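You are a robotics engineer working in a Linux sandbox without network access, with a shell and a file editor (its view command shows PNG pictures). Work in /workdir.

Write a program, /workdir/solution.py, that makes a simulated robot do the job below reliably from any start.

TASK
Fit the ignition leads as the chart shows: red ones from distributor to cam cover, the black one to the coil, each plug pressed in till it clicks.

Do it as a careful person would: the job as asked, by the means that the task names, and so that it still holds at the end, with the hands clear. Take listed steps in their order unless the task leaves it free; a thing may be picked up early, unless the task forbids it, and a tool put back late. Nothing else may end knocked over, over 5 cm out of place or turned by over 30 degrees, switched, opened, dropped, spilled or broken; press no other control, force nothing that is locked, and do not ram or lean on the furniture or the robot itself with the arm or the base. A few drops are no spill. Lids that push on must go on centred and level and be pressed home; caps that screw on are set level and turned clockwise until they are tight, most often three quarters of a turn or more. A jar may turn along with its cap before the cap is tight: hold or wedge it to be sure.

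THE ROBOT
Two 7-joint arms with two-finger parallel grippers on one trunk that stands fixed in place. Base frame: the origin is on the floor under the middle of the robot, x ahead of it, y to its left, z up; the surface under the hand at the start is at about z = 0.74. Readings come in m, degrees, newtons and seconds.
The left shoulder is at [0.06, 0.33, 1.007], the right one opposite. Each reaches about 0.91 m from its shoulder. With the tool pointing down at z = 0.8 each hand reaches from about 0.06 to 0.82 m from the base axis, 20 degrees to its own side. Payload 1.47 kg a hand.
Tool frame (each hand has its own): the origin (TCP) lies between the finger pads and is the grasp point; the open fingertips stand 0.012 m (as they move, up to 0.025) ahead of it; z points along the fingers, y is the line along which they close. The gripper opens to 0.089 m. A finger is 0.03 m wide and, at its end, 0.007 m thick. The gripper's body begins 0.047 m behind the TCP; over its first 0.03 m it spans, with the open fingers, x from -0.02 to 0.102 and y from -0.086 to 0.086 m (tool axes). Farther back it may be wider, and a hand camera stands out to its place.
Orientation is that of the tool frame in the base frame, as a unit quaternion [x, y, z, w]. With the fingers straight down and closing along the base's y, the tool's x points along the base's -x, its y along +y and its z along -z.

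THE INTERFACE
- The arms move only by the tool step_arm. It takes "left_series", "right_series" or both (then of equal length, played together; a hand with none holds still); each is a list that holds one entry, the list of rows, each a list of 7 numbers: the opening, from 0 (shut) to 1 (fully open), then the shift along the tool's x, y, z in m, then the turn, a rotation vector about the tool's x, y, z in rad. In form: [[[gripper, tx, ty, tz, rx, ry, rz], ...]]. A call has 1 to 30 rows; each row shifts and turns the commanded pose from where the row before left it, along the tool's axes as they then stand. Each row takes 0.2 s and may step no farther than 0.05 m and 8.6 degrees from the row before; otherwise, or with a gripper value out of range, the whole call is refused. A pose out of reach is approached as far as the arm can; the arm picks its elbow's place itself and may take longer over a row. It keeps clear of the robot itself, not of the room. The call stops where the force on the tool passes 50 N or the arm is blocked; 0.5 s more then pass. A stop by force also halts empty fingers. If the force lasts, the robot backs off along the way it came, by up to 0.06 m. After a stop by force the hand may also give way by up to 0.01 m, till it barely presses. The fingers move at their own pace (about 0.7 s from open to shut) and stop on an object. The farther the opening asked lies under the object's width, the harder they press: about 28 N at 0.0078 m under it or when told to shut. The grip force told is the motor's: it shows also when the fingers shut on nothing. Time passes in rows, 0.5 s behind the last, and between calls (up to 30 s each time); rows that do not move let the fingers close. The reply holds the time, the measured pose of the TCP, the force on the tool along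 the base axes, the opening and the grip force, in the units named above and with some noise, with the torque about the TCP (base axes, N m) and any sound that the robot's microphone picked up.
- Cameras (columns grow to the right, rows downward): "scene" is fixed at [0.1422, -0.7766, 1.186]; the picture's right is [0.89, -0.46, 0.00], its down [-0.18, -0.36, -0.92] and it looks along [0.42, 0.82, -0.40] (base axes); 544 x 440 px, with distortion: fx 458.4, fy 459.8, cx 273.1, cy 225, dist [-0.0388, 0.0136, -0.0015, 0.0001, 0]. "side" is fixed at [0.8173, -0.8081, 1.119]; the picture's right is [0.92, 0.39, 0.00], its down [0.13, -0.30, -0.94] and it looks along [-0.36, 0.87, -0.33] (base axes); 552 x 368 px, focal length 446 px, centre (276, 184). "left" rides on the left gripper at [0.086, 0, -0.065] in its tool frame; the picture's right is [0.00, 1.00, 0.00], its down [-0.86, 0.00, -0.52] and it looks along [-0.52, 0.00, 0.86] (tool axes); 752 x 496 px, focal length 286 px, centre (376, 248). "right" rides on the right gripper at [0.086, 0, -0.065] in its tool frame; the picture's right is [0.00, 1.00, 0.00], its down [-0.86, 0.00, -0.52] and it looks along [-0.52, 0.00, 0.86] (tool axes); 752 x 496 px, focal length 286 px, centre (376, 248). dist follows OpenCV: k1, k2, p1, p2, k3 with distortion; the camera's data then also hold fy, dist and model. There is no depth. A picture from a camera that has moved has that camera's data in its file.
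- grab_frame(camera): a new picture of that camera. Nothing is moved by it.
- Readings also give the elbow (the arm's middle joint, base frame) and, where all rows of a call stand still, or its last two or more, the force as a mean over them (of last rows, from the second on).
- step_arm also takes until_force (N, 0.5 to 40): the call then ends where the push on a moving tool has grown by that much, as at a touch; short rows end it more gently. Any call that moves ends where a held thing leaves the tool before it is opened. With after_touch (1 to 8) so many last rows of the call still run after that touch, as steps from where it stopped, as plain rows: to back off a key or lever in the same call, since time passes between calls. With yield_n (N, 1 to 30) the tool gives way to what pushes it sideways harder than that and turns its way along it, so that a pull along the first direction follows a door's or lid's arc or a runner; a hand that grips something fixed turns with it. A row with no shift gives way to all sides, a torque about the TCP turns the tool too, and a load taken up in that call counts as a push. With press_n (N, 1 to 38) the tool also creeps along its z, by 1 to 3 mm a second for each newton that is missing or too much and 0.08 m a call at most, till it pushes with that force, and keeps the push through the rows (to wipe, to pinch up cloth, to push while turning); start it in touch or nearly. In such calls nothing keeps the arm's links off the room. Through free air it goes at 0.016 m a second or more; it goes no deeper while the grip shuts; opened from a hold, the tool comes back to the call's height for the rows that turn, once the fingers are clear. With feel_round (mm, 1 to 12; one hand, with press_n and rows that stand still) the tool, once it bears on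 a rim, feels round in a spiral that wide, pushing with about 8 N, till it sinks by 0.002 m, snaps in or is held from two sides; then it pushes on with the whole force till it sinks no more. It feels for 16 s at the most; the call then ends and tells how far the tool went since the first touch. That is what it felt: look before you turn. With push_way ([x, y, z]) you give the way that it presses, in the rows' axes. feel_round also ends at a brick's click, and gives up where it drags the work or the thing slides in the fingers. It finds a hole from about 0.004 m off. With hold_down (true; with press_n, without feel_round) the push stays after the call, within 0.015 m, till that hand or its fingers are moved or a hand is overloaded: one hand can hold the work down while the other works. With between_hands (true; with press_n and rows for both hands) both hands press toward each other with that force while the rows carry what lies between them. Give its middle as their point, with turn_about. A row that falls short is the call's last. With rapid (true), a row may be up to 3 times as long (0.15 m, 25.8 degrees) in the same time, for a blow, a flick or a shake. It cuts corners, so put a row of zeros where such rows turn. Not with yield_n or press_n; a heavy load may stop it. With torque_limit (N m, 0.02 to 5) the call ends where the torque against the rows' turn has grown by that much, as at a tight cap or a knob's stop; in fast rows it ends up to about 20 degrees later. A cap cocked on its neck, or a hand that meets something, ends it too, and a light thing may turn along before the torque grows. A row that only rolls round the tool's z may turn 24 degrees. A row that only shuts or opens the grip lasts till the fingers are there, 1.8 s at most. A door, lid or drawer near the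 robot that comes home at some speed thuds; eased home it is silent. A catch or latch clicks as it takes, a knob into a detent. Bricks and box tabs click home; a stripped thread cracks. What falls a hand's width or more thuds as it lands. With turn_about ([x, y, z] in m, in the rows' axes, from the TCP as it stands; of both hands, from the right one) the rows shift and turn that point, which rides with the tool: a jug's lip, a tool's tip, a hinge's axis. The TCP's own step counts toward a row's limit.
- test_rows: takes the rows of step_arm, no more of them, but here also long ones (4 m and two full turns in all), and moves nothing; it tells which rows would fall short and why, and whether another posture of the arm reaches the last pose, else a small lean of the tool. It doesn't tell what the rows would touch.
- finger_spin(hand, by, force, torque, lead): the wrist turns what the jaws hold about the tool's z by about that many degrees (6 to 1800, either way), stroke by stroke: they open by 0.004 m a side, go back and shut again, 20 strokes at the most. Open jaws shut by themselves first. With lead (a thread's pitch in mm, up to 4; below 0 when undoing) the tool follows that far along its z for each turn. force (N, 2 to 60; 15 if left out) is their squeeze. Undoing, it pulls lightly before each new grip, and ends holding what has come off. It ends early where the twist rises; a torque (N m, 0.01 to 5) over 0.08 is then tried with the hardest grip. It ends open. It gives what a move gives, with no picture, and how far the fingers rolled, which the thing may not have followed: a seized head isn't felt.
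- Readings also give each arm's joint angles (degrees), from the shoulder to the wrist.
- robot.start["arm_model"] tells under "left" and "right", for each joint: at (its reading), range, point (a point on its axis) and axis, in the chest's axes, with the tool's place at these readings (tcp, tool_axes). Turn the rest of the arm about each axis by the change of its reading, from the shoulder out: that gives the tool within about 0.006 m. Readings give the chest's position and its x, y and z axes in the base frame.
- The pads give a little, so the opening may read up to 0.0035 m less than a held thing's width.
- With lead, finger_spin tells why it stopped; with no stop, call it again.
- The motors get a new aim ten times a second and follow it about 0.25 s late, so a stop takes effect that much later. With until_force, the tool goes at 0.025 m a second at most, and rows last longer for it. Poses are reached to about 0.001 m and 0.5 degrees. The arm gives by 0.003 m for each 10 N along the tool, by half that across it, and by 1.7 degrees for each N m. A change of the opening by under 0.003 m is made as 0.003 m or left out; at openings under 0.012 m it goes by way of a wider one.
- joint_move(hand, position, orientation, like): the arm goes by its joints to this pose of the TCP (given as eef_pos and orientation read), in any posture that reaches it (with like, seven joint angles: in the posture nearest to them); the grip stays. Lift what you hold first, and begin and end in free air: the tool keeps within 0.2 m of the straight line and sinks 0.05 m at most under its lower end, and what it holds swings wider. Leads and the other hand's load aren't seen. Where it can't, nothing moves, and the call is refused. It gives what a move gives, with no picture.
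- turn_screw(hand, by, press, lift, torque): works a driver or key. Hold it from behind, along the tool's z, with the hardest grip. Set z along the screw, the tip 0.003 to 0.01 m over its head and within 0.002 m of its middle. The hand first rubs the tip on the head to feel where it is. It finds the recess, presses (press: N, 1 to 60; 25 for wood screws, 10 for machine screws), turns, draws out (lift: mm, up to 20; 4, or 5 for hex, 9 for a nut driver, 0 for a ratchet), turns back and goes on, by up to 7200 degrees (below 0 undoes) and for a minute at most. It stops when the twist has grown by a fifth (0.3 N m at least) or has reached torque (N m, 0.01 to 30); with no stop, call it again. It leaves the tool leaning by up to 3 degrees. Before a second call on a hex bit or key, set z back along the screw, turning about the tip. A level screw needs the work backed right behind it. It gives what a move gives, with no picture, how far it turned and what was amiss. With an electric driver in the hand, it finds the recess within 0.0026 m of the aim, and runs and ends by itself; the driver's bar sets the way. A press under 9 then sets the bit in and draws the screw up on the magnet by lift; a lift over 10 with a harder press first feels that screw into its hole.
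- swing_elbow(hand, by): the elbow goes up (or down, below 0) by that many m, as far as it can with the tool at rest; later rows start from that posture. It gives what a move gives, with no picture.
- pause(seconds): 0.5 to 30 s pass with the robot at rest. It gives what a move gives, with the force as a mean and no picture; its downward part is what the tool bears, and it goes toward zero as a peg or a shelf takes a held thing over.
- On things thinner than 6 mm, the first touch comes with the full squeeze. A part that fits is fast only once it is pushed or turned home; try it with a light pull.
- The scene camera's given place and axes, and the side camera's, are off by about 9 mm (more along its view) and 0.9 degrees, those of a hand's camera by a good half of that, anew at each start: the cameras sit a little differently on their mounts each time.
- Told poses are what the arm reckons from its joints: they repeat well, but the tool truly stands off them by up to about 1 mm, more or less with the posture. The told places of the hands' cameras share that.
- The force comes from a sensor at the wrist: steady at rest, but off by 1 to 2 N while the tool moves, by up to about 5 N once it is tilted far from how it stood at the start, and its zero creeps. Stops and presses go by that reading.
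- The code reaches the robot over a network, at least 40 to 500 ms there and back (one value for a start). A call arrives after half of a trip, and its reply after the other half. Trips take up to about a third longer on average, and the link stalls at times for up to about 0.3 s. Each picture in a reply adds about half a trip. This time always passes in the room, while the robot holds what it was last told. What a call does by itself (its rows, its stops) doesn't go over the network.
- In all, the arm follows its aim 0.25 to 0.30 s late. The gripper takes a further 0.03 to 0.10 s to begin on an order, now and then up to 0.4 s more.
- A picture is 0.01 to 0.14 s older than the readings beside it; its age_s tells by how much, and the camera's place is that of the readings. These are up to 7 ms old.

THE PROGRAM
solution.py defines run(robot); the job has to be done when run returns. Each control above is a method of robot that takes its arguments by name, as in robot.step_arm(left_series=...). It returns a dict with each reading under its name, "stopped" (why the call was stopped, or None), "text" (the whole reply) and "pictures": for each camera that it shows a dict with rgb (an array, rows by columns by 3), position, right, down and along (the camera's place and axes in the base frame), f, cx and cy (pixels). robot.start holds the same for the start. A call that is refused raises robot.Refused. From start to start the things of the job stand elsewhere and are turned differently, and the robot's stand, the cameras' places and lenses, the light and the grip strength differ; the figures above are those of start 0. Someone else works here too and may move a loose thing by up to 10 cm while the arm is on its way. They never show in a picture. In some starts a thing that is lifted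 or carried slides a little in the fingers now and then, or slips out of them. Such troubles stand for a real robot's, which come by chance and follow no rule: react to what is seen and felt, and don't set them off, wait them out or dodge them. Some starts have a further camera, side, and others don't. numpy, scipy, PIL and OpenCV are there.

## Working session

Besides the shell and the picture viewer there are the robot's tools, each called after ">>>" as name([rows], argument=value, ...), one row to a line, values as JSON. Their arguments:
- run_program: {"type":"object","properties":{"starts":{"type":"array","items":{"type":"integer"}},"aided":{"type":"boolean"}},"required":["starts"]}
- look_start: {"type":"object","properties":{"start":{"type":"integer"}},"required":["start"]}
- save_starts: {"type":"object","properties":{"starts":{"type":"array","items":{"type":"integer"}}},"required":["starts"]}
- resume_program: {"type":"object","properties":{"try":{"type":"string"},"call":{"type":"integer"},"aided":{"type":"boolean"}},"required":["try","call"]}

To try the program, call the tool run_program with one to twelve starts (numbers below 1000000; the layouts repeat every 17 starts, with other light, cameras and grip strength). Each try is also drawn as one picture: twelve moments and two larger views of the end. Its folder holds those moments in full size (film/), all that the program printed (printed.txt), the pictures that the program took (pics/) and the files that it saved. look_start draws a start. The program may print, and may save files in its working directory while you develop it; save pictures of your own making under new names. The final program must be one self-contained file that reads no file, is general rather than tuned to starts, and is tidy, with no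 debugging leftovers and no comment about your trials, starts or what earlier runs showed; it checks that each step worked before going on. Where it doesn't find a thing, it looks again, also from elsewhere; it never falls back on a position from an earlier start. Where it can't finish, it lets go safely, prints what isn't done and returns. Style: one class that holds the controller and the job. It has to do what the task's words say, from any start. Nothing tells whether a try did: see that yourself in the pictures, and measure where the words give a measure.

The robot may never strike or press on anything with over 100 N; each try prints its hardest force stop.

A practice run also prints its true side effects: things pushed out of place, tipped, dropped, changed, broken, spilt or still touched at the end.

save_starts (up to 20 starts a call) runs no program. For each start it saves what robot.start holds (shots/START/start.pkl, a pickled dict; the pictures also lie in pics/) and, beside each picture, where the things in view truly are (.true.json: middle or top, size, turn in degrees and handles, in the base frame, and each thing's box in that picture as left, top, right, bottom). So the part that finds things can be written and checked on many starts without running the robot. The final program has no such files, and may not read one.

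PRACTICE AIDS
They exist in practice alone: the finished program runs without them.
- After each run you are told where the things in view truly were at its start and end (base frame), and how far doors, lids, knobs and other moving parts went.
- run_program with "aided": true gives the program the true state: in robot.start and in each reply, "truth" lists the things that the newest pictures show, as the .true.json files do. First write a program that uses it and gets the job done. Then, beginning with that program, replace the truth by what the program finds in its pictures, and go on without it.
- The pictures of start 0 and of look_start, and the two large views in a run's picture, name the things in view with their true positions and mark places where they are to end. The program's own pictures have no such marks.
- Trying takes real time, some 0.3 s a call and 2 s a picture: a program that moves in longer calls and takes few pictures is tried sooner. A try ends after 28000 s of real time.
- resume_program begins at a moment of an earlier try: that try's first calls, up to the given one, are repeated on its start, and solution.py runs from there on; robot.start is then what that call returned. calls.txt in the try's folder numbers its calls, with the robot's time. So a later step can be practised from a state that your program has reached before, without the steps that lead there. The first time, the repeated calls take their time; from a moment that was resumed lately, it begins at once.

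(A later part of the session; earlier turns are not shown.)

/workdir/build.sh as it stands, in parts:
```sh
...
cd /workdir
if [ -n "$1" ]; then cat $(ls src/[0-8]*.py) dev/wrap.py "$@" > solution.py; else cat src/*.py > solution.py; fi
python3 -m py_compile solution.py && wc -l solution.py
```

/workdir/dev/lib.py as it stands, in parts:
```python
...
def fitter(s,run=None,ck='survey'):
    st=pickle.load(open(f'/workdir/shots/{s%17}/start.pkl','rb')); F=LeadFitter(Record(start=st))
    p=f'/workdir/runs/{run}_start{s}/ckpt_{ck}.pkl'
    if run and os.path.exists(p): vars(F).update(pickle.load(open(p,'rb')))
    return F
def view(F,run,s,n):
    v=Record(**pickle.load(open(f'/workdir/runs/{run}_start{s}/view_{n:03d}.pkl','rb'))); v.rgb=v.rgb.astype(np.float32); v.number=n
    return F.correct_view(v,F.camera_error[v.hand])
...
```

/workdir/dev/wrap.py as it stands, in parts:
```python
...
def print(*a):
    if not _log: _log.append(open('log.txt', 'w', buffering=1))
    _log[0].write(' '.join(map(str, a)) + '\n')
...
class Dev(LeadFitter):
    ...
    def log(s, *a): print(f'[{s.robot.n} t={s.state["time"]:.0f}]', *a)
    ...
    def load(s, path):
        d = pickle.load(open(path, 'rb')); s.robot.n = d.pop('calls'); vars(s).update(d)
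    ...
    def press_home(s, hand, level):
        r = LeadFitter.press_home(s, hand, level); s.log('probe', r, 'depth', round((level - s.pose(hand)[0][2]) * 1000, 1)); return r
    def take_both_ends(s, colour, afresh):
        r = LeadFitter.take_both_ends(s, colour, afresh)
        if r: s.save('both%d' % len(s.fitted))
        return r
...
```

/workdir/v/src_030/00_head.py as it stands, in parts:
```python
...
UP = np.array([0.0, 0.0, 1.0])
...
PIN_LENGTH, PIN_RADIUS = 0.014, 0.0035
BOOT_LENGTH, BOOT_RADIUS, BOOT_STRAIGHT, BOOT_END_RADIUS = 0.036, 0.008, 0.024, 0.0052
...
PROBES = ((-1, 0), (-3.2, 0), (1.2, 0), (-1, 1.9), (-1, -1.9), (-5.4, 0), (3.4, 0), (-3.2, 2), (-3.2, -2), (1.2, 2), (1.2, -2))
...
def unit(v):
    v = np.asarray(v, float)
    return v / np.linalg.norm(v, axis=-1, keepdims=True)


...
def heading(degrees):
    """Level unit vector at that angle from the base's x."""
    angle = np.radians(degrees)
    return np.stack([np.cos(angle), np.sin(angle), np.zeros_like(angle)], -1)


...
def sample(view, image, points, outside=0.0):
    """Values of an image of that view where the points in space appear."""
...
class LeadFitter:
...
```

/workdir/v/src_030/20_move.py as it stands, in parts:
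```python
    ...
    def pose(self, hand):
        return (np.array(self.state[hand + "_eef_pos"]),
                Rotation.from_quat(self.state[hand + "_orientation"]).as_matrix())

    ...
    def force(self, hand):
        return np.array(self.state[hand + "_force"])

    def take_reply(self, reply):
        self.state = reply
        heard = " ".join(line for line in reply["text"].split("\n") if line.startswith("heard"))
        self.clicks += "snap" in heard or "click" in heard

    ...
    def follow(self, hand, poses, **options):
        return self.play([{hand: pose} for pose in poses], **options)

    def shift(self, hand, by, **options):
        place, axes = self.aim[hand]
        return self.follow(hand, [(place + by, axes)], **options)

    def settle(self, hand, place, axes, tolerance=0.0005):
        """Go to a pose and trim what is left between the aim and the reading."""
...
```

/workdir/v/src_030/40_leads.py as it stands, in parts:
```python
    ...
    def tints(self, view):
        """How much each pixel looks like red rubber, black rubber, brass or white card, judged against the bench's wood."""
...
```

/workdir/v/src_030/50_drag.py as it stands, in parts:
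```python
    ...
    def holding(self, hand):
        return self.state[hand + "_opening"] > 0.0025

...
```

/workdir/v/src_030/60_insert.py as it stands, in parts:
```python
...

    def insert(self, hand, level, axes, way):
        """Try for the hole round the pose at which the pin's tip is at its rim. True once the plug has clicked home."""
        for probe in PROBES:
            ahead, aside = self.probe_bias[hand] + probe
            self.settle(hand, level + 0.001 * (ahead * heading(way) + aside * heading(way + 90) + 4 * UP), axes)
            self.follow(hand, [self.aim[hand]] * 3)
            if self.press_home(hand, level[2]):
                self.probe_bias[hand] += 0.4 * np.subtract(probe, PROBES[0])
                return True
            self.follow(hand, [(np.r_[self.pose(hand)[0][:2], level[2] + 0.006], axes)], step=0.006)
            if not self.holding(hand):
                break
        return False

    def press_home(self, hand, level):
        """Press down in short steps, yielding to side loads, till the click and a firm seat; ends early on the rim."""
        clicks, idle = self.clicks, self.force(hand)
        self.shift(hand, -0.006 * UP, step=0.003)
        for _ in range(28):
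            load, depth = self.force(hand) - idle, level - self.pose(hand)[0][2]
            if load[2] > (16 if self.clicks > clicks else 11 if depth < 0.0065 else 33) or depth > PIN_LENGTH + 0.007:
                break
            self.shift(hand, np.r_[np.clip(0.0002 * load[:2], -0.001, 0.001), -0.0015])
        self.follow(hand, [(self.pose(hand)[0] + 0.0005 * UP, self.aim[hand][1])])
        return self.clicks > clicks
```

```bash
cd /workdir; python3 - <<'E'
import sys; sys.path.insert(0,'.')
from mont import mont
import cv2, numpy as np
R='runs/030_start1551/'
ims=[cv2.imread(R+f'view_{n}.png') for n in (185,186,187,188)]
cv2.imwrite('v/a.png', np.vstack([np.hstack(ims[:2]),np.hstack(ims[2:])]))
E
ls runs/030_start1551 | grep -v view_ | head -40; cat src/30_sockets.py | sed -n 1,70p
```

```text
calls.txt
ckpt_S1.pkl
ckpt_S2.pkl
ckpt_both0.pkl
ckpt_both1.pkl
ckpt_both2.pkl
ckpt_survey.pkl
f01_failed_scene.png
f02_failed_scene.png
f03_failed_scene.png
f04_failed_scene.png
f05_failed_scene.png
f06_failed_scene.png
film
film.png
log.txt
pics
printed.txt
solution.py
    # ------------------------------------------------------------------ pictures, sockets and camera calibration

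    def picture(self, hand):
        picture = self.robot.grab_frame(camera=hand)["pictures"][hand]
        return self.make_view(hand, picture, self.state[hand + "_opening"])

    def make_view(self, hand, picture, opening):
        told_axes = Rotation.from_matrix(np.column_stack([picture[k] for k in ("right", "down", "along")])).as_matrix()
        view = Record(hand=hand, rgb=picture["rgb"].astype(np.float32), f=picture["f"], opening=opening,
                      centre=np.array([picture["cx"], picture["cy"]]) - 0.5, told=(np.array(picture["position"]), told_axes))
        return self.correct_view(view, self.camera_error[hand])

    @staticmethod
    def correct_view(view, error):
        place, axes = view.told
        view.place, view.axes = place + axes @ error[:3], axes @ turn(error[3:])
        return view

    @staticmethod
    def roundness(image, step):
        """Share of the contrast round each pixel of a top view that rings of a socket's size explain."""
        reach = int(0.0082 / step)
        y, x = np.mgrid[-reach:reach + 1, -reach:reach + 1] * step
        radius = np.hypot(x, y)
        inside = radius <= 0.0082
        knots = (0, 0.0032, 0.004, 0.0048, 0.0056, 0.0064)
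        shapes = [np.ones_like(x), x, y] + [np.interp(radius, knots, ring) for ring in np.eye(6)[1:]]
        image = cv2.GaussianBlur(image.astype(float), (0, 0), 0.0007 / step)
        parts = []
        for column in np.linalg.qr(np.array([shape[inside] for shape in shapes]).T)[0].T:
            kernel = np.zeros_like(x)
            kernel[inside] = column
            parts.append((cv2.filter2D(image, -1, kernel) ** 2).sum(-1))
        total = cv2.filter2D((image ** 2).sum(-1), -1, inside.astype(float)) - sum(parts[:3])
        return sum(parts[3:]) / (total + 20.0 * inside.sum())

    def round_marks(self, view, grid, step, least):
        """Places (n, 3) and scores of the socket-like marks on a level grid."""
        score = self.roundness(sample(view, view.rgb, grid), step)
        peaks = (score == ndimage.maximum_filter(score, int(0.008 / step) | 1)) & (score > least)
        peaks[[0, -1], :] = peaks[:, [0, -1]] = False
        places = []
        for i, j in np.argwhere(peaks):
            lines = score[i - 1:i + 2, j], score[i, j - 1:j + 2]
            fine = [(c - a) / (2 * max(2 * b - a - c, 1e-9)) for a, b, c in lines]
            places.append(grid[i, j] + step * np.r_[fine, 0])
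        return np.array(places).reshape(-1, 3), score[peaks]

    def find_sockets(self, views):
        """Rough places of all ten sockets from the patterns that they form, or None.

        A camera that sits off its told place shows a pattern too large or too small, about the middle of its picture.
        """
        grid = plane_grid((0.18, 0.66), (-0.45, 0.5), BENCH + SOCKET_HEIGHT, 0.001)
        marks = [(view, *self.round_marks(view, grid, 0.001, 0.6)) for view in views]
        best = {"towers": (3.3, None), "cover": (3.0, None), "coil": (0.7, None)}

        def consider(kind, score, found, view, scale=1.0):
            middle = view.place + view.axes[:, 2] * (BENCH + SOCKET_HEIGHT - view.place[2]) / view.axes[2, 2]
            if score > best[kind][0]:
                best[kind] = score, middle + (found - middle) / scale

        def match(places, scores, wanted, slack):
            gaps = np.linalg.norm(places[:, None] - wanted, axis=-1)
            hit, near = gaps.min(0) < slack, gaps.argmin(0)
            return (scores[near] * hit).sum(), np.where(hit[:, None], places[near], wanted)

        for view, places, scores in marks:
            for i, j in itertools.permutations(range(len(places)), 2):
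                way = places[j] - places[i]
```

View /workdir/v/a.png

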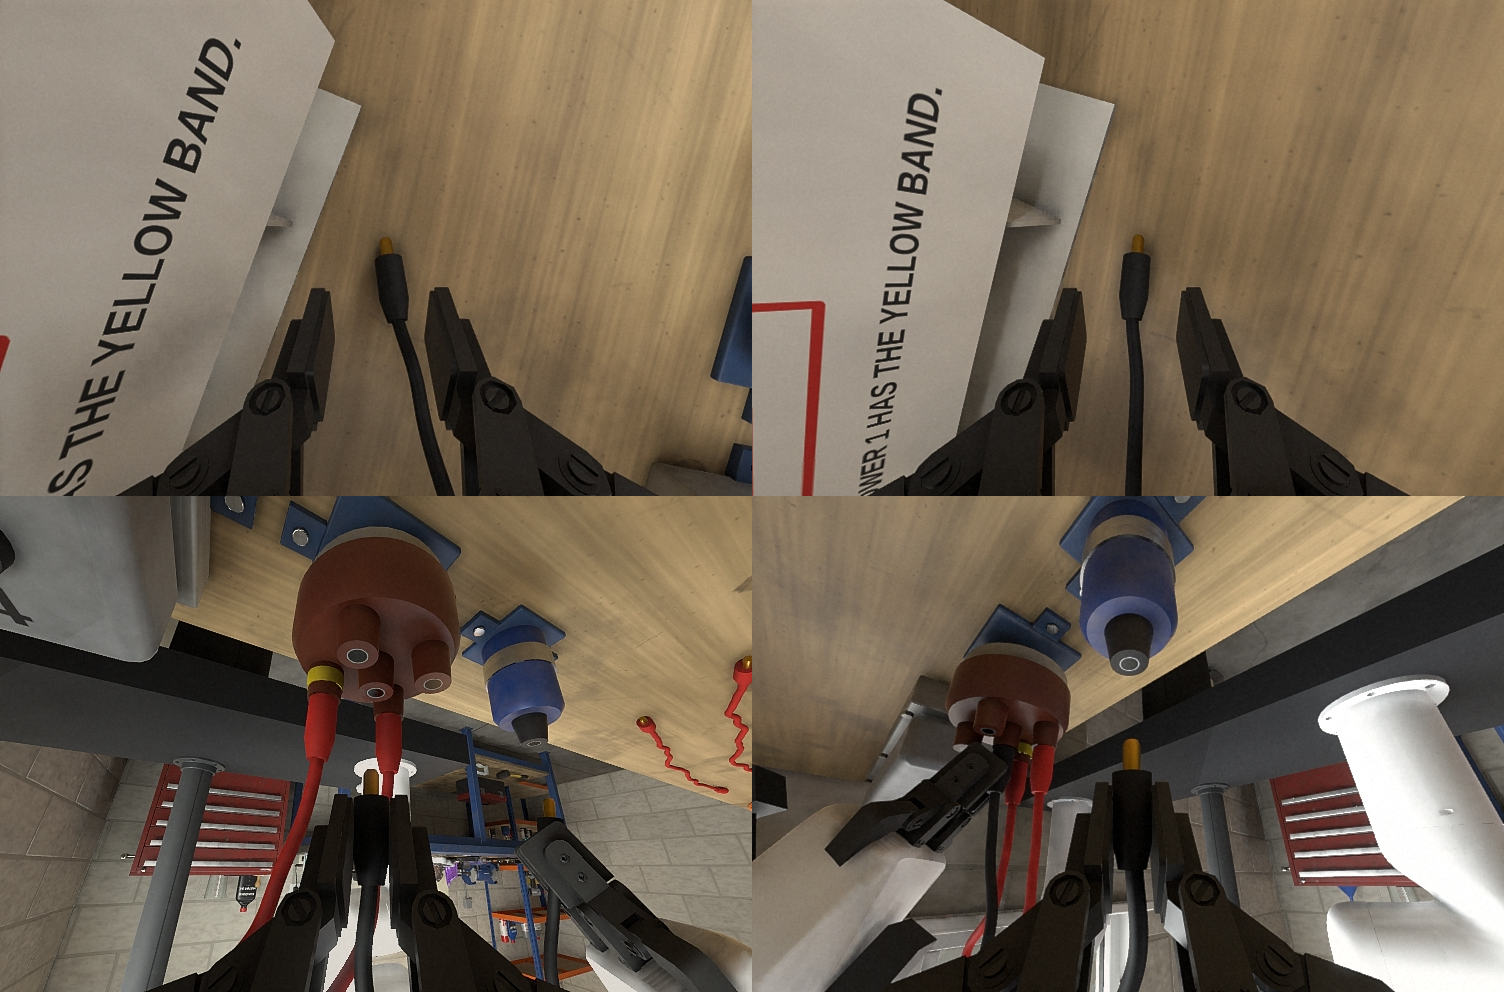

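```bash
cd /workdir; cat > dev/t41.py <<'E'
exec(open('/workdir/dev/lib.py').read())
F=fitter(1551,'030','both2')
for n in (185,186,187,188,204,205,206,207):
    v=view(F,'030',1551,n)
    print(n,v.hand,v.caller[-3:], v.held and (v.held.slant, v.held.shoulder))
    for t in v.truth:
        if 'black' in t['name']: print('   ',{k:t[k] for k in t if k!='box'})
E
python3 dev/t41.py | cut -c1-420
```

```text
185 right ['pick_up', 'approach', 'approach'] None
    {'name': 'black ignition lead', 'centre': [0.62, 0.052, 0.821], 'corners': [[0.608, 0.183, 0.808], [0.665, -0.07, 0.766], [0.665, -0.07, 0.766], [0.608, 0.183, 0.808]], 'top_z': 0.853}
    {'name': 'black plug', 'centre': [0.608, 0.198, 0.791], 'size': [0.016, 0.016, 0.05], 'yaw': -146.0, 'tilt': 42, 'foot_top_z': [0.765, 0.817]}
    {'name': 'black plug', 'centre': [0.672, -0.088, 0.755], 'size': [0.016, 0.016, 0.05], 'yaw': 11.0, 'tilt': 59, 'foot_top_z': [0.733, 0.776]}
186 right ['pick_up', 'measure_tilt', 'measure_tilt'] None
    {'name': 'black ignition lead', 'centre': [0.62, 0.051, 0.821], 'corners': [[0.608, 0.183, 0.808], [0.665, -0.07, 0.766], [0.665, -0.07, 0.766], [0.608, 0.183, 0.808]], 'top_z': 0.853}
    {'name': 'black plug', 'centre': [0.607, 0.198, 0.791], 'size': [0.016, 0.016, 0.05], 'yaw': -146.0, 'tilt': 42, 'foot_top_z': [0.765, 0.817]}
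    {'name': 'black plug', 'centre': [0.672, -0.088, 0.755], 'size': [0.016, 0.016, 0.05], 'yaw': 11.0, 'tilt': 59, 'foot_top_z': [0.733, 0.776]}
187 left ['<genexpr>', 'seat', 'seat'] (np.float64(55.13709922633675), array([0.0004, 0.    , 0.0357]))
    {'name': 'black ignition lead', 'centre': [0.413, -0.169, 0.999], 'corners': [[0.411, -0.239, 0.955], [0.416, -0.241, 0.931], [0.421, -0.102, 0.933], [0.417, -0.101, 0.966]], 'top_z': 1.051}
    {'name': 'black plug', 'centre': [0.42, -0.103, 0.91], 'size': [0.016, 0.016, 0.05], 'yaw': 162.0, 'tilt': 2, 'foot_top_z': [0.885, 0.936]}
    {'name': 'black plug', 'centre': [0.418, -0.243, 0.908], 'size': [0.016, 0.016, 0.05], 'yaw': 29.0, 'tilt': 8, 'foot_top_z': [0.882, 0.934]}
188 right ['<genexpr>', 'seat', 'seat'] (57, array([0.0156, 0.    , 0.0281]))
    {'name': 'black ignition lead', 'centre': [0.412, -0.158, 0.966], 'corners': [[0.411, -0.238, 0.955], [0.416, -0.241, 0.931], [0.421, -0.104, 0.874], [0.417, -0.102, 0.907]], 'top_z': 1.013}
    {'name': 'black plug', 'centre': [0.421, -0.105, 0.851], 'size': [0.016, 0.016, 0.05], 'yaw': 163.0, 'tilt': 2, 'foot_top_z': [0.826, 0.877]}
    {'name': 'black plug', 'centre': [0.418, -0.243, 0.908], 'size': [0.016, 0.016, 0.05], 'yaw': 29.0, 'tilt': 8, 'foot_top_z': [0.882, 0.934]}
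204 right ['pick_up', 'approach', 'approach'] None
    {'name': 'black ignition lead', 'centre': [0.636, 0.047, 0.817], 'corners': [[0.634, 0.181, 0.807], [0.668, -0.081, 0.765], [0.668, -0.081, 0.765], [0.634, 0.181, 0.807]], 'top_z': 0.847}
    {'name': 'black plug', 'centre': [0.634, 0.197, 0.791], 'size': [0.016, 0.016, 0.05], 'yaw': -146.0, 'tilt': 44, 'foot_top_z': [0.765, 0.817]}
    {'name': 'black plug', 'centre': [0.672, -0.101, 0.754], 'size': [0.016, 0.016, 0.05], 'yaw': 2.0, 'tilt': 62, 'foot_top_z': [0.733, 0.775]}
205 right ['pick_up', 'measure_tilt', 'measure_tilt'] None
    {'name': 'black ignition lead', 'centre': [0.636, 0.046, 0.817], 'corners': [[0.634, 0.181, 0.808], [0.668, -0.081, 0.765], [0.668, -0.081, 0.765], [0.634, 0.181, 0.808]], 'top_z': 0.847}
    {'name': 'black plug', 'centre': [0.634, 0.197, 0.791], 'size': [0.016, 0.016, 0.05], 'yaw': -146.0, 'tilt': 44, 'foot_top_z': [0.765, 0.817]}
    {'name': 'black plug', 'centre': [0.673, -0.101, 0.754], 'size': [0.016, 0.016, 0.05], 'yaw': 2.0, 'tilt': 62, 'foot_top_z': [0.733, 0.775]}
206 left ['<genexpr>', 'seat', 'seat'] (np.float64(56.249160733315335), array([ 0.001 , -0.    ,  0.0356]))
    {'name': 'black ignition lead', 'centre': [0.412, -0.171, 0.998], 'corners': [[0.411, -0.241, 0.955], [0.416, -0.243, 0.93], [0.42, -0.104, 0.933], [0.415, -0.104, 0.966]], 'top_z': 1.05}
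    {'name': 'black plug', 'centre': [0.42, -0.104, 0.91], 'size': [0.016, 0.016, 0.05], 'yaw': 163.0, 'tilt': 0, 'foot_top_z': [0.885, 0.935]}
    {'name': 'black plug', 'centre': [0.418, -0.244, 0.907], 'size': [0.016, 0.016, 0.05], 'yaw': 24.0, 'tilt': 6, 'foot_top_z': [0.881, 0.933]}
207 right ['<genexpr>', 'seat', 'seat'] (57, array([ 0.0137, -0.    ,  0.0305]))
    {'name': 'black ignition lead', 'centre': [0.411, -0.16, 0.965], 'corners': [[0.415, -0.103, 0.907], [0.411, -0.24, 0.954], [0.417, -0.243, 0.93], [0.42, -0.105, 0.874]], 'top_z': 1.012}
    {'name': 'black plug', 'centre': [0.42, -0.105, 0.851], 'size': [0.016, 0.016, 0.05], 'yaw': 164.0, 'tilt': 0, 'foot_top_z': [0.826, 0.876]}
    {'name': 'black plug', 'centre': [0.418, -0.244, 0.907], 'size': [0.016, 0.016, 0.05], 'yaw': 25.0, 'tilt': 6, 'foot_top_z': [0.881, 0.933]}
```

```bash
cd /workdir; sed -n '744,760p' runs/030_start1551/calls.txt | cut -c1-300; cat > dev/t42.py <<'E'
exec(open('/workdir/dev/lib.py').read())
import re
rows=[]
for run in ('027','028','030'):
  for d in sorted(glob.glob(f'/workdir/runs/{run}_start*')):
    s=int(d.split('start')[1]); L=open(d+'/log.txt').read().split('\n')
    for i,l in enumerate(L):
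        m=re.search(r'\] seat (\w+)',l)
        if not m: continue
        n=int(re.search(r'pic (\d+)',L[i+1]).group(1)); probes=[]
        for k in L[i+2:]:
            if '] seat' in k or 'CHECKPOINT' in k or 'FAILED' in k: break
            if 'probe' in k: probes.append(('True' in k, float(k.split()[-1])))
        v=pickle.load(open(f'{d}/view_{n:03d}.pkl','rb'))
        place,axes=v['pose']; h=v['held']; sh=place+axes@h.shoulder
        ps=[t for t in v['truth'] if 'plug' in t['name']]
        t=min(ps,key=lambda t:np.linalg.norm(np.array(t['centre'])-sh-0.011*UP))
        off=(np.array(t['centre'])-sh-0.011*UP)*1000
        rows.append((run,s,m.group(1),n,v['hand'],t['tilt'],off,probes,h.slant))
pickle.dump(rows,open('/workdir/dev/rows42.pkl','wb'))
import collections
for name in ('red','C','coil'):
    c=collections.defaultdict(list)
    for r in rows:
        if (r[2]==name) or (name=='red' and r[2][0] in 'ST'): c[r[5]].append(len(r[7]) if r[7][-1][0] else 99)
    print(name); 
    for k in sorted(c): print('  tilt',k,len(c[k]),sorted(collections.Counter(c[k]).items()))
for r in rows:
    if len(r[7])>1 or r[5]>4: print(r[:6],r[6].round(1),[p[1] for p in r[7]],round(r[8]))
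E
python3 dev/t42.py
```

```text
744 1211.7 s grab_frame
745 1213.5 s step_arm
746 1214.6 s step_arm
747 1215.7 s step_arm
748 1216.8 s step_arm
749 1218.3 s step_arm
750 1219.8 s step_arm
751 1220.9 s step_arm
752 1222.0 s step_arm
753 1223.1 s step_arm
754 1224.2 s step_arm
755 1225.3 s step_arm
756 1226.4 s step_arm
757 1227.5 s step_arm
758 1228.8 s step_arm
759 1229.8 s step_arm
760 1231.3 s step_arm
red
  tilt 0 3 [(1, 2), (4, 1)]
  tilt 1 95 [(1, 91), (2, 3), (3, 1)]
  tilt 2 115 [(1, 112), (2, 3)]
  tilt 3 39 [(1, 38), (2, 1)]
  tilt 4 16 [(1, 13), (2, 3)]
  tilt 5 6 [(1, 4), (2, 2)]
C
  tilt 0 3 [(1, 3)]
  tilt 1 18 [(1, 15), (3, 1), (4, 2)]
  tilt 2 11 [(1, 10), (4, 1)]
  tilt 3 3 [(1, 3)]
  tilt 4 1 [(1, 1)]
  tilt 5 1 [(1, 1)]
  tilt 9 1 [(4, 1)]
coil
  tilt 0 6 [(1, 6)]
  tilt 1 15 [(1, 15)]
  tilt 2 8 [(1, 8)]
  tilt 3 1 [(1, 1)]
  tilt 4 1 [(3, 1)]
  tilt 5 4 [(1, 3), (99, 1)]
  tilt 6 1 [(99, 1)]
  tilt 7 1 [(99, 1)]
  tilt 8 1 [(99, 1)]
('027', 1039, 'T1', 116, 'right', 5) [-0.8  0.6 -0.6] [13.6] 57
('027', 1509, 'S4', 155, 'left', 2) [1.1 0.5 0.3] [1.3, 14.2] 54
('027', 1515, 'T1', 103, 'right', 5) [ 0.1  0.4 -0.4] [14.0] 54
('027', 1515, 'T3', 188, 'right', 5) [ 0.2  0.2 -0.2] [13.7] 54
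('028', 1516, 'S1', 72, 'left', 4) [ 1.4  0.8 -0.6] [1.8, 13.5] 57
('028', 1518, 'T2', 107, 'right', 2) [-0.5 -0.3  0.2] [2.4, 14.5] 57
('028', 1518, 'S4', 200, 'left', 1) [-0.1  0.3 -0.7] [0.1, -0.4, 13.7] 57
('028', 1519, 'C', 137, 'left', 5) [ 1.4  1.1 -0.4] [13.7] 51
('028', 1519, 'coil', 138, 'right', 4) [ 0.4 -0.8 -0.6] [0.5, -0.3, 13.4] 49
('028', 1519, 'S4', 184, 'left', 5) [1.3 0.1 0.7] [2.0, 14.0] 57
('028', 1527, 'S3', 145, 'left', 1) [ 1.7  0.9 -0.9] [1.4, 13.8] 57
('028', 1529, 'S1', 86, 'left', 1) [ 1.4 -0.6 -0.3] [1.1, 13.4] 57
('028', 1529, 'C', 138, 'left', 1) [-0.4 -0.3 -1.7] [-1.2, -1.6, -0.8, 13.0] 56
('028', 1532, 'S1', 88, 'left', 2) [1.2 0.2 0.4] [3.1, 15.1] 54
('028', 1532, 'coil', 127, 'right', 5) [-2.5  2.   1. ] [14.0] 56
('030', 1550, 'S1', 79, 'left', 5) [1.3 0.2 0.1] [0.1, 13.6] 56
('030', 1550, 'S2', 99, 'left', 1) [ 1.6  0.4 -0.7] [1.3, 13.3] 52
('030', 1550, 'C', 118, 'left', 1) [ 0.3 -0.4 -1.3] [1.0, -0.8, 12.9] 56
('030', 1550, 'S3', 139, 'left', 0) [ 2.3  0.4 -0.3] [3.1, 1.6, 0.6, 13.6] 56
('030', 1551, 'coil', 188, 'right', 8) [-1.5  0.1 -1.7] [5.7, 5.6, 0.4, 5.6, 4.3, -1.2, -1.3, -0.7, 3.4, -0.2, -0.0] 57
('030', 1551, 'coil', 207, 'right', 6) [-1.4  0.3 -1.7] [6.2, 0.7, 6.3, 6.2, 6.3, -0.8, 0.7, -0.6, -0.6, 1.0, 6.2] 57
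('030', 1551, 'coil', 226, 'right', 7) [-0.8  0.3 -2.2] [5.4, -1.4, 5.3, 1.6, 5.4, -1.5, -0.7, -1.4, -1.5, 0.0, 5.3] 57
('030', 1551, 'coil', 261, 'right', 5) [-1.5  0.4 -2.3] [5.4, -2.0, 5.3, -1.7, 5.3, -2.2, -0.1, -0.9, -1.6, -0.5, 5.4] 57
('030', 1552, 'coil', 116, 'right', 5) [ 0.8 -1.1  0.8] [13.6] 47
('030', 1553, 'C', 129, 'left', 9) [2.7 1.5 0.7] [9.6, 2.3, 2.1, 14.7] 47
('030', 1553, 'S3', 149, 'left', 4) [1.  0.3 0.6] [3.2, 14.4] 55
('030', 1556, 'coil', 115, 'right', 5) [ 1.5 -1.1  0.2] [13.7] 45
('030', 1559, 'T2', 93, 'right', 5) [-0.3 -0.4  1. ] [14.6] 57
('030', 1561, 'S1', 76, 'left', 4) [0.7 0.6 0.1] [2.2, 13.8] 54
('030', 1561, 'C', 115, 'left', 1) [-0.6  0.  -0.9] [0.8, -0.5, 0.2, 12.5] 55
('030', 1563, 'S4', 171, 'left', 3) [ 1.6  0.8 -0.1] [1.8, 13.3] 57
('030', 1566, 'C', 156, 'left', 2) [ 0.3  0.1 -1.3] [1.8, 1.8, 0.5, 13.0] 57
```

```bash
cd /workdir; cat > dev/t43.py <<'E'
exec(open('/workdir/dev/lib.py').read())
rows=pickle.load(open('/workdir/dev/rows42.pkl','rb'))
def standout(F, view, shoulder, axis):
    along = np.arange(-0.012, 0.03, 0.00025)
    brass = sample(view, F.tints(view)["brass"], shoulder + along[:, None] * axis)
    ray = unit(shoulder - view.place)
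    hidden = BOOT_RADIUS * (ray @ axis) / np.linalg.norm(np.cross(ray, axis))
    slides = np.arange(-0.008, 0.0081, 0.00025)[:, None]
    pin = (along > slides + hidden) & (along < slides + PIN_LENGTH)
    boot = (along > slides + hidden - 0.004) & (along <= slides + hidden)
    beyond = (along >= slides + PIN_LENGTH) & (along < slides + PIN_LENGTH + 0.004)
    sc = (pin @ brass) / pin.sum(1) - (boot @ brass) / boot.sum(1) - 0.5*(beyond @ brass) / beyond.sum(1)
    return slides[sc.argmax(), 0], sc.max(), hidden
out=[];Fs={}
for r in rows:
    run,s,name,n,hand=r[:5]
    if (run,s) not in Fs: Fs={(run,s):fitter(s,run,'survey')}
    F=Fs[run,s]; v=view(F,run,s,n); place,axes=v.pose; h=v.held
    sh=place+axes@h.shoulder; ax=axes@np.array([np.cos(np.radians(h.slant)),0,np.sin(np.radians(h.slant))])
    d,sc,hid=standout(F,v,sh,ax)
    out.append((run,s,name,n,hand,d*1000,sc,-r[6][2],r[7][-1][1],hid*1000,r[7][-1][0]))
pickle.dump(out,open('/workdir/dev/rows43.pkl','wb'))
d=np.array([o[5] for o in out]); t=np.array([o[7] for o in out]); dep=np.array([o[8] for o in out]); ok=np.array([o[10] for o in out]); sc=np.array([o[6] for o in out])
print(len(d),'true sd',t.std(),'mean',t.mean(),'meas',d.mean(),d.std(),'resid',(d-t).mean(),(d-t).std(),'corr',np.corrcoef(d,t)[0,1], 'score',np.percentile(sc,[0,1,5,50]))
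print('depth sd',dep[ok].std(),(dep+d)[ok].mean(),(dep+d)[ok].std())
for o in out:
    if abs(o[5]-o[7]-(d-t).mean())>1.3 or abs(o[7])>1.2 or o[6]<0.6: print(o[:5],np.round(o[5:],2))
E
time python3 dev/t43.py
```

```text
350 true sd 0.7950973293430508 mean -0.046337730826281794 meas 0.34571428571429297 0.8976852318659394 resid 0.3920520165405747 0.8506956790462014 corr 0.500412099620706 score [0.3513 0.4034 0.5387 0.7687]
depth sd 0.7145039451260258 14.40693641618498 0.7848149750674023
('027', 1039, 'S1', 117, 'left') [ 0.    0.89 -1.49 14.8   1.9   1.  ]
('027', 1500, 'S1', 106, 'left') [ 2.25  0.89  0.21 13.2   2.59  1.  ]
('027', 1500, 'T2', 125, 'right') [-0.25  0.62  0.77 13.7   2.56  1.  ]
('027', 1500, 'C', 145, 'left') [ 1.25  0.8   1.66 12.9   2.48  1.  ]
('027', 1500, 'coil', 146, 'right') [-0.25  0.48  1.21 12.8   1.89  1.  ]
('027', 1500, 'S3', 166, 'left') [ 2.    0.87  0.2  13.3   2.64  1.  ]
('027', 1502, 'coil', 121, 'right') [-1.    0.53  0.26 14.4   1.8   1.  ]
('027', 1503, 'T3', 134, 'right') [-0.25  0.63 -1.3  15.1   2.63  1.  ]
('027', 1503, 'T4', 154, 'right') [ 0.    0.68 -1.33 14.8   2.68  1.  ]
('027', 1505, 'T3', 135, 'right') [-0.5   0.65 -1.41 15.    2.61  1.  ]
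('027', 1505, 'T4', 154, 'right') [-0.5   0.54 -1.66 15.    2.63  1.  ]
('027', 1507, 'T1', 85, 'right') [-1.75  0.39 -0.7  14.6   2.46  1.  ]
('027', 1507, 'T2', 105, 'right') [ 0.    0.54 -0.9  14.6   2.44  1.  ]
('027', 1508, 'T1', 84, 'right') [-1.    0.8   0.68 13.8   2.5   1.  ]
('027', 1508, 'S2', 105, 'left') [ 0.75  0.84 -1.07 14.5   2.7   1.  ]
('027', 1508, 'coil', 125, 'right') [-0.25  0.59  1.58 12.4   2.    1.  ]
('027', 1508, 'T3', 144, 'right') [ 0.25  0.57  0.03 13.6   2.49  1.  ]
('027', 1508, 'T4', 164, 'right') [-0.25  0.54  0.03 13.9   2.49  1.  ]
('027', 1509, 'T2', 94, 'right') [-1.5   0.65 -1.3  15.3   2.19  1.  ]
('027', 1509, 'coil', 115, 'right') [-1.75  0.61 -0.65 14.4   2.02  1.  ]
('027', 1509, 'T3', 134, 'right') [-1.75  0.74 -1.8  15.6   2.15  1.  ]
('027', 1509, 'S3', 135, 'left') [ 1.    0.86 -0.8  14.5   1.94  1.  ]
('027', 1510, 'C', 127, 'left') [-0.5   0.76  0.87 13.1   1.8   1.  ]
('027', 1510, 'coil', 128, 'right') [-0.75  0.76  0.43 13.9   1.38  1.  ]
('027', 1511, 'coil', 120, 'right') [ 0.    0.7   0.96 12.9   1.9   1.  ]
('027', 1512, 'T1', 81, 'right') [-0.75  0.61 -1.48 15.3   2.58  1.  ]
('027', 1512, 'T2', 100, 'right') [-0.5   0.79 -1.66 15.4   2.6   1.  ]
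('027', 1512, 'S2', 101, 'left') [-0.25  0.81 -1.49 15.4   1.8   1.  ]
('027', 1512, 'C', 120, 'left') [ 1.    0.93 -0.77 15.2   1.86  1.  ]
('027', 1512, 'coil', 121, 'right') [-1.    0.58 -0.73 14.4   2.12  1.  ]
('027', 1512, 'T3', 139, 'right') [-0.5   0.74 -1.65 14.9   2.53  1.  ]
('027', 1512, 'S3', 140, 'left') [ 0.5   0.75 -1.21 14.9   2.32  1.  ]
('027', 1515, 'coil', 169, 'right') [-0.25  0.39  1.38 13.    2.08  1.  ]
('027', 1515, 'T3', 188, 'right') [ 0.5   0.56  0.17 13.7   2.38  1.  ]
('028', 1513, 'T2', 103, 'right') [-0.75  0.73  0.43 13.9   2.36  1.  ]
('028', 1513, 'C', 123, 'left') [ 0.    0.56  1.08 13.1   2.38  1.  ]
('028', 1513, 'coil', 124, 'right') [-1.    0.73  0.11 13.5   1.43  1.  ]
('028', 1513, 'S3', 144, 'left') [ 1.25  0.56 -0.22 14.1   2.38  1.  ]
('028', 1513, 'T4', 163, 'right') [ 0.25  0.57  0.3  13.8   2.39  1.  ]
('028', 1514, 'C', 122, 'left') [ 1.75  0.69  1.34 12.4   1.96  1.  ]
('028', 1515, 'S3', 173, 'left') [ 1.75  0.77 -0.26 13.8   2.37  1.  ]
('028', 1515, 'T4', 192, 'right') [ 0.5   0.57 -0.75 13.9   2.73  1.  ]
('028', 1516, 'C', 111, 'left') [ 1.25  0.86  1.51 12.5   1.9   1.  ]
('028', 1518, 'coil', 153, 'right') [-0.5   0.47  0.39 13.6   1.77  1.  ]
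('028', 1518, 'T3', 171, 'right') [ 0.5   0.54  0.17 13.8   2.34  1.  ]
('028', 1518, 'T4', 199, 'right') [ 0.75  0.35  0.07 14.6   2.37  1.  ]
('028', 1519, 'S2', 110, 'left') [ 1.5   0.86 -0.72 14.1   2.24  1.  ]
('028', 1519, 'T4', 183, 'right') [-0.75  0.68 -1.39 14.7   2.24  1.  ]
('028', 1519, 'S4', 184, 'left') [ 1.25  0.59 -0.68 14.    2.64  1.  ]
('028', 1521, 'T1', 85, 'right') [-2.    0.48 -1.8  15.4   2.53  1.  ]
('028', 1521, 'C', 125, 'left') [ 0.25  0.57  1.34 12.9   1.77  1.  ]
('028', 1521, 'T3', 145, 'right') [-0.25  0.4  -1.54 15.3   2.47  1.  ]
('028', 1521, 'T4', 164, 'right') [-0.5   0.41 -0.66 14.2   2.55  1.  ]
('028', 1525, 'T1', 86, 'right') [ 0.    0.54  0.54 14.    2.16  1.  ]
('028', 1525, 'S1', 87, 'left') [ 2.    0.89  1.38 12.4   2.49  1.  ]
('028', 1525, 'S2', 107, 'left') [ 1.25  0.76  1.22 12.5   2.51  1.  ]
('028', 1525, 'C', 126, 'left') [ 2.    0.75  2.47 12.2   2.19  1.  ]
('028', 1525, 'S4', 167, 'left') [ 2.    0.88  1.31 12.6   2.48  1.  ]
('028', 1527, 'coil', 125, 'right') [-1.    0.71  0.27 13.3   2.01  1.  ]
('028', 1527, 'T4', 163, 'right') [-0.5   0.58 -0.74 14.4   2.69  1.  ]
('028', 1529, 'S1', 86, 'left') [ 2.    0.86  0.28 13.4   1.82  1.  ]
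('028', 1529, 'C', 138, 'left') [ 1.75  0.86  1.75 13.    1.77  1.  ]
('028', 1529, 'coil', 139, 'right') [-0.5   0.63  1.18 13.4   1.62  1.  ]
('028', 1532, 'T2', 107, 'right') [-0.25  0.78 -1.71 15.7   2.38  1.  ]
('028', 1532, 'C', 126, 'left') [ 0.    0.54 -0.79 14.6   2.35  1.  ]
('028', 1532, 'coil', 127, 'right') [-2.75  0.65 -0.95 14.    2.69  1.  ]
('030', 1550, 'S1', 79, 'left') [ 1.75  0.71 -0.09 13.6   2.36  1.  ]
('030', 1550, 'C', 118, 'left') [ 1.    0.52  1.3  12.9   2.3   1.  ]
('030', 1550, 'S3', 139, 'left') [ 3.    0.88  0.32 13.6   2.23  1.  ]
('030', 1550, 'S4', 159, 'left') [ 2.25  0.93  0.16 13.6   2.22  1.  ]
('030', 1551, 'coil', 188, 'right') [-0.5   0.48  1.71 -0.    2.74  0.  ]
('030', 1551, 'coil', 207, 'right') [-0.5   0.46  1.69  6.2   2.71  0.  ]
('030', 1551, 'coil', 226, 'right') [-0.25  0.49  2.24  5.3   2.61  0.  ]
('030', 1551, 'coil', 261, 'right') [0.25 0.54 2.27 5.4  2.68 0.  ]
('030', 1552, 'S1', 70, 'left') [ 2.    0.89 -0.03 13.7   1.96  1.  ]
('030', 1552, 'T2', 88, 'right') [-0.25  0.56 -0.61 15.1   2.55  1.  ]
('030', 1552, 'T3', 134, 'right') [-1.    0.59 -1.75 15.2   2.6   1.  ]
('030', 1553, 'S1', 76, 'left') [ 1.25  0.78 -1.18 14.6   2.45  1.  ]
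('030', 1553, 'T2', 94, 'right') [-1.75  0.81 -1.89 15.3   1.67  1.  ]
('030', 1553, 'coil', 130, 'right') [-1.75  0.57 -0.3  14.7   1.5   1.  ]
('030', 1553, 'T4', 168, 'right') [-1.5   0.77 -1.46 15.7   2.1   1.  ]
('030', 1555, 'T1', 87, 'right') [-0.5   0.8  -1.2  15.1   2.36  1.  ]
('030', 1555, 'T3', 147, 'right') [ 0.    0.76 -1.29 15.1   2.28  1.  ]
('030', 1556, 'T1', 75, 'right') [-1.5   0.62 -1.35 15.4   2.16  1.  ]
('030', 1558, 'coil', 126, 'right') [-0.25  0.59  1.21 12.4   2.15  1.  ]
('030', 1558, 'T3', 145, 'right') [ 0.25  0.58  0.48 14.3   2.52  1.  ]
('030', 1558, 'T4', 165, 'right') [ 0.5   0.54  0.61 13.9   2.56  1.  ]
('030', 1559, 'T1', 73, 'right') [ 1.    0.49 -0.54 13.9   2.36  1.  ]
('030', 1559, 'T2', 93, 'right') [-0.25  0.46 -1.03 14.6   2.31  1.  ]
('030', 1559, 'C', 113, 'left') [ 0.5   0.6   2.58 11.7   2.72  1.  ]
('030', 1559, 'T4', 153, 'right') [ 0.75  0.6  -0.2  14.2   2.25  1.  ]
('030', 1559, 'S4', 154, 'left') [ 1.5   0.84  1.67 12.5   2.75  1.  ]
('030', 1561, 'S3', 136, 'left') [ 1.75  0.92 -0.24 13.9   2.23  1.  ]
('030', 1566, 'S2', 139, 'left') [ 1.25  0.87 -0.46 14.    2.14  1.  ]
('030', 1566, 'C', 156, 'left') [ 1.    0.74  1.29 13.    2.19  1.  ]
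('030', 1566, 'T3', 175, 'right') [ 0.    0.53 -0.07 14.9   2.48  1.  ]
('030', 1566, 'T4', 195, 'right') [-1.    0.56 -1.86 14.9   2.55  1.  ]
real	0m6.847s
user	0m5.365s
sys	0m1.608s
```

```bash
cd /workdir; python3 - <<'E'
p='src/60_insert.py'; s=open(p).read()
old=s[s.index('    def insert(self, hand, level, axes, way):'):]
new='''    def insert(self, hand, level, axes, way):
        """Try for the hole round the pose that should have the pin's tip at its rim. True once the plug has clicked home."""
        rim = level[2]
        for probe in PROBES:
            ahead, aside = self.probe_bias[hand] + probe
            self.settle(hand, np.r_[level[:2], rim + 0.004] + 0.001 * (ahead * heading(way) + aside * heading(way + 90)), axes)
            self.follow(hand, [self.aim[hand]] * 3)
            if self.press_home(hand, rim):
                self.probe_bias[hand] += 0.4 * np.subtract(probe, PROBES[0])
                return True
            felt = self.pose(hand)[0]
            rim = np.clip(felt[2], rim, level[2] + 0.004)
            self.follow(hand, [(np.r_[felt[:2], rim + 0.006], axes)], step=0.006)
            if not self.holding(hand):
                break
        return False

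    def press_home(self, hand, rim):
        """Press down in short steps, yielding to side loads, till the click and a firm seat; ends early on the rim."""
        clicks, idle = self.clicks, self.force(hand)
        self.shift(hand, -0.006 * UP, step=0.003)
        for _ in range(28):
            load, depth = self.force(hand) - idle, rim - self.pose(hand)[0][2]
            if load[2] > (16 if self.clicks > clicks else 11 if depth < 0.0045 else 33) or depth > PIN_LENGTH + 0.009:
                break
            self.shift(hand, np.r_[np.clip(0.0002 * load[:2], -0.001, 0.001), -0.0015])
        self.follow(hand, [(self.pose(hand)[0] + 0.0005 * UP, self.aim[hand][1])])
        return self.clicks > clicks
'''
open(p,'w').write(s.replace(old,new))
p='dev/wrap.py'; s=open(p).read()
s=s.replace("""        r = LeadFitter.press_home(s, hand, level); s.log('probe',""","""        s.trace = (hand, level, s.force(hand), [])
        r = LeadFitter.press_home(s, hand, level); s.log('  press', ' '.join(s.trace[3])); s.trace = None; s.log('probe',""")
s=s.replace("""    def take_both_ends(s, colour, afresh):""","""    def take_reply(s, reply):
        c = s.clicks; LeadFitter.take_reply(s, reply); t = getattr(s, 'trace', None)
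        if t: t[3].append(f'{(t[1] - s.pose(t[0])[0][2]) * 1000:.1f}:{(s.force(t[0]) - t[2])[2]:.0f}' + '*' * (s.clicks > c))
    def take_both_ends(s, colour, afresh):""")
open(p,'w').write(s)
E
./build.sh dev/m_a.py; awk 'length>128' src/*.py; python3 -c "print([(s,s%17) for s in (1551,1568,1570,1567,1578,1583,1585,1573,1575,1581,1582,1571)])"
```

```text
1634 solution.py
[(1551, 4), (1568, 4), (1570, 6), (1567, 3), (1578, 14), (1583, 2), (1585, 4), (1573, 9), (1575, 11), (1581, 0), (1582, 1), (1571, 7)]
```

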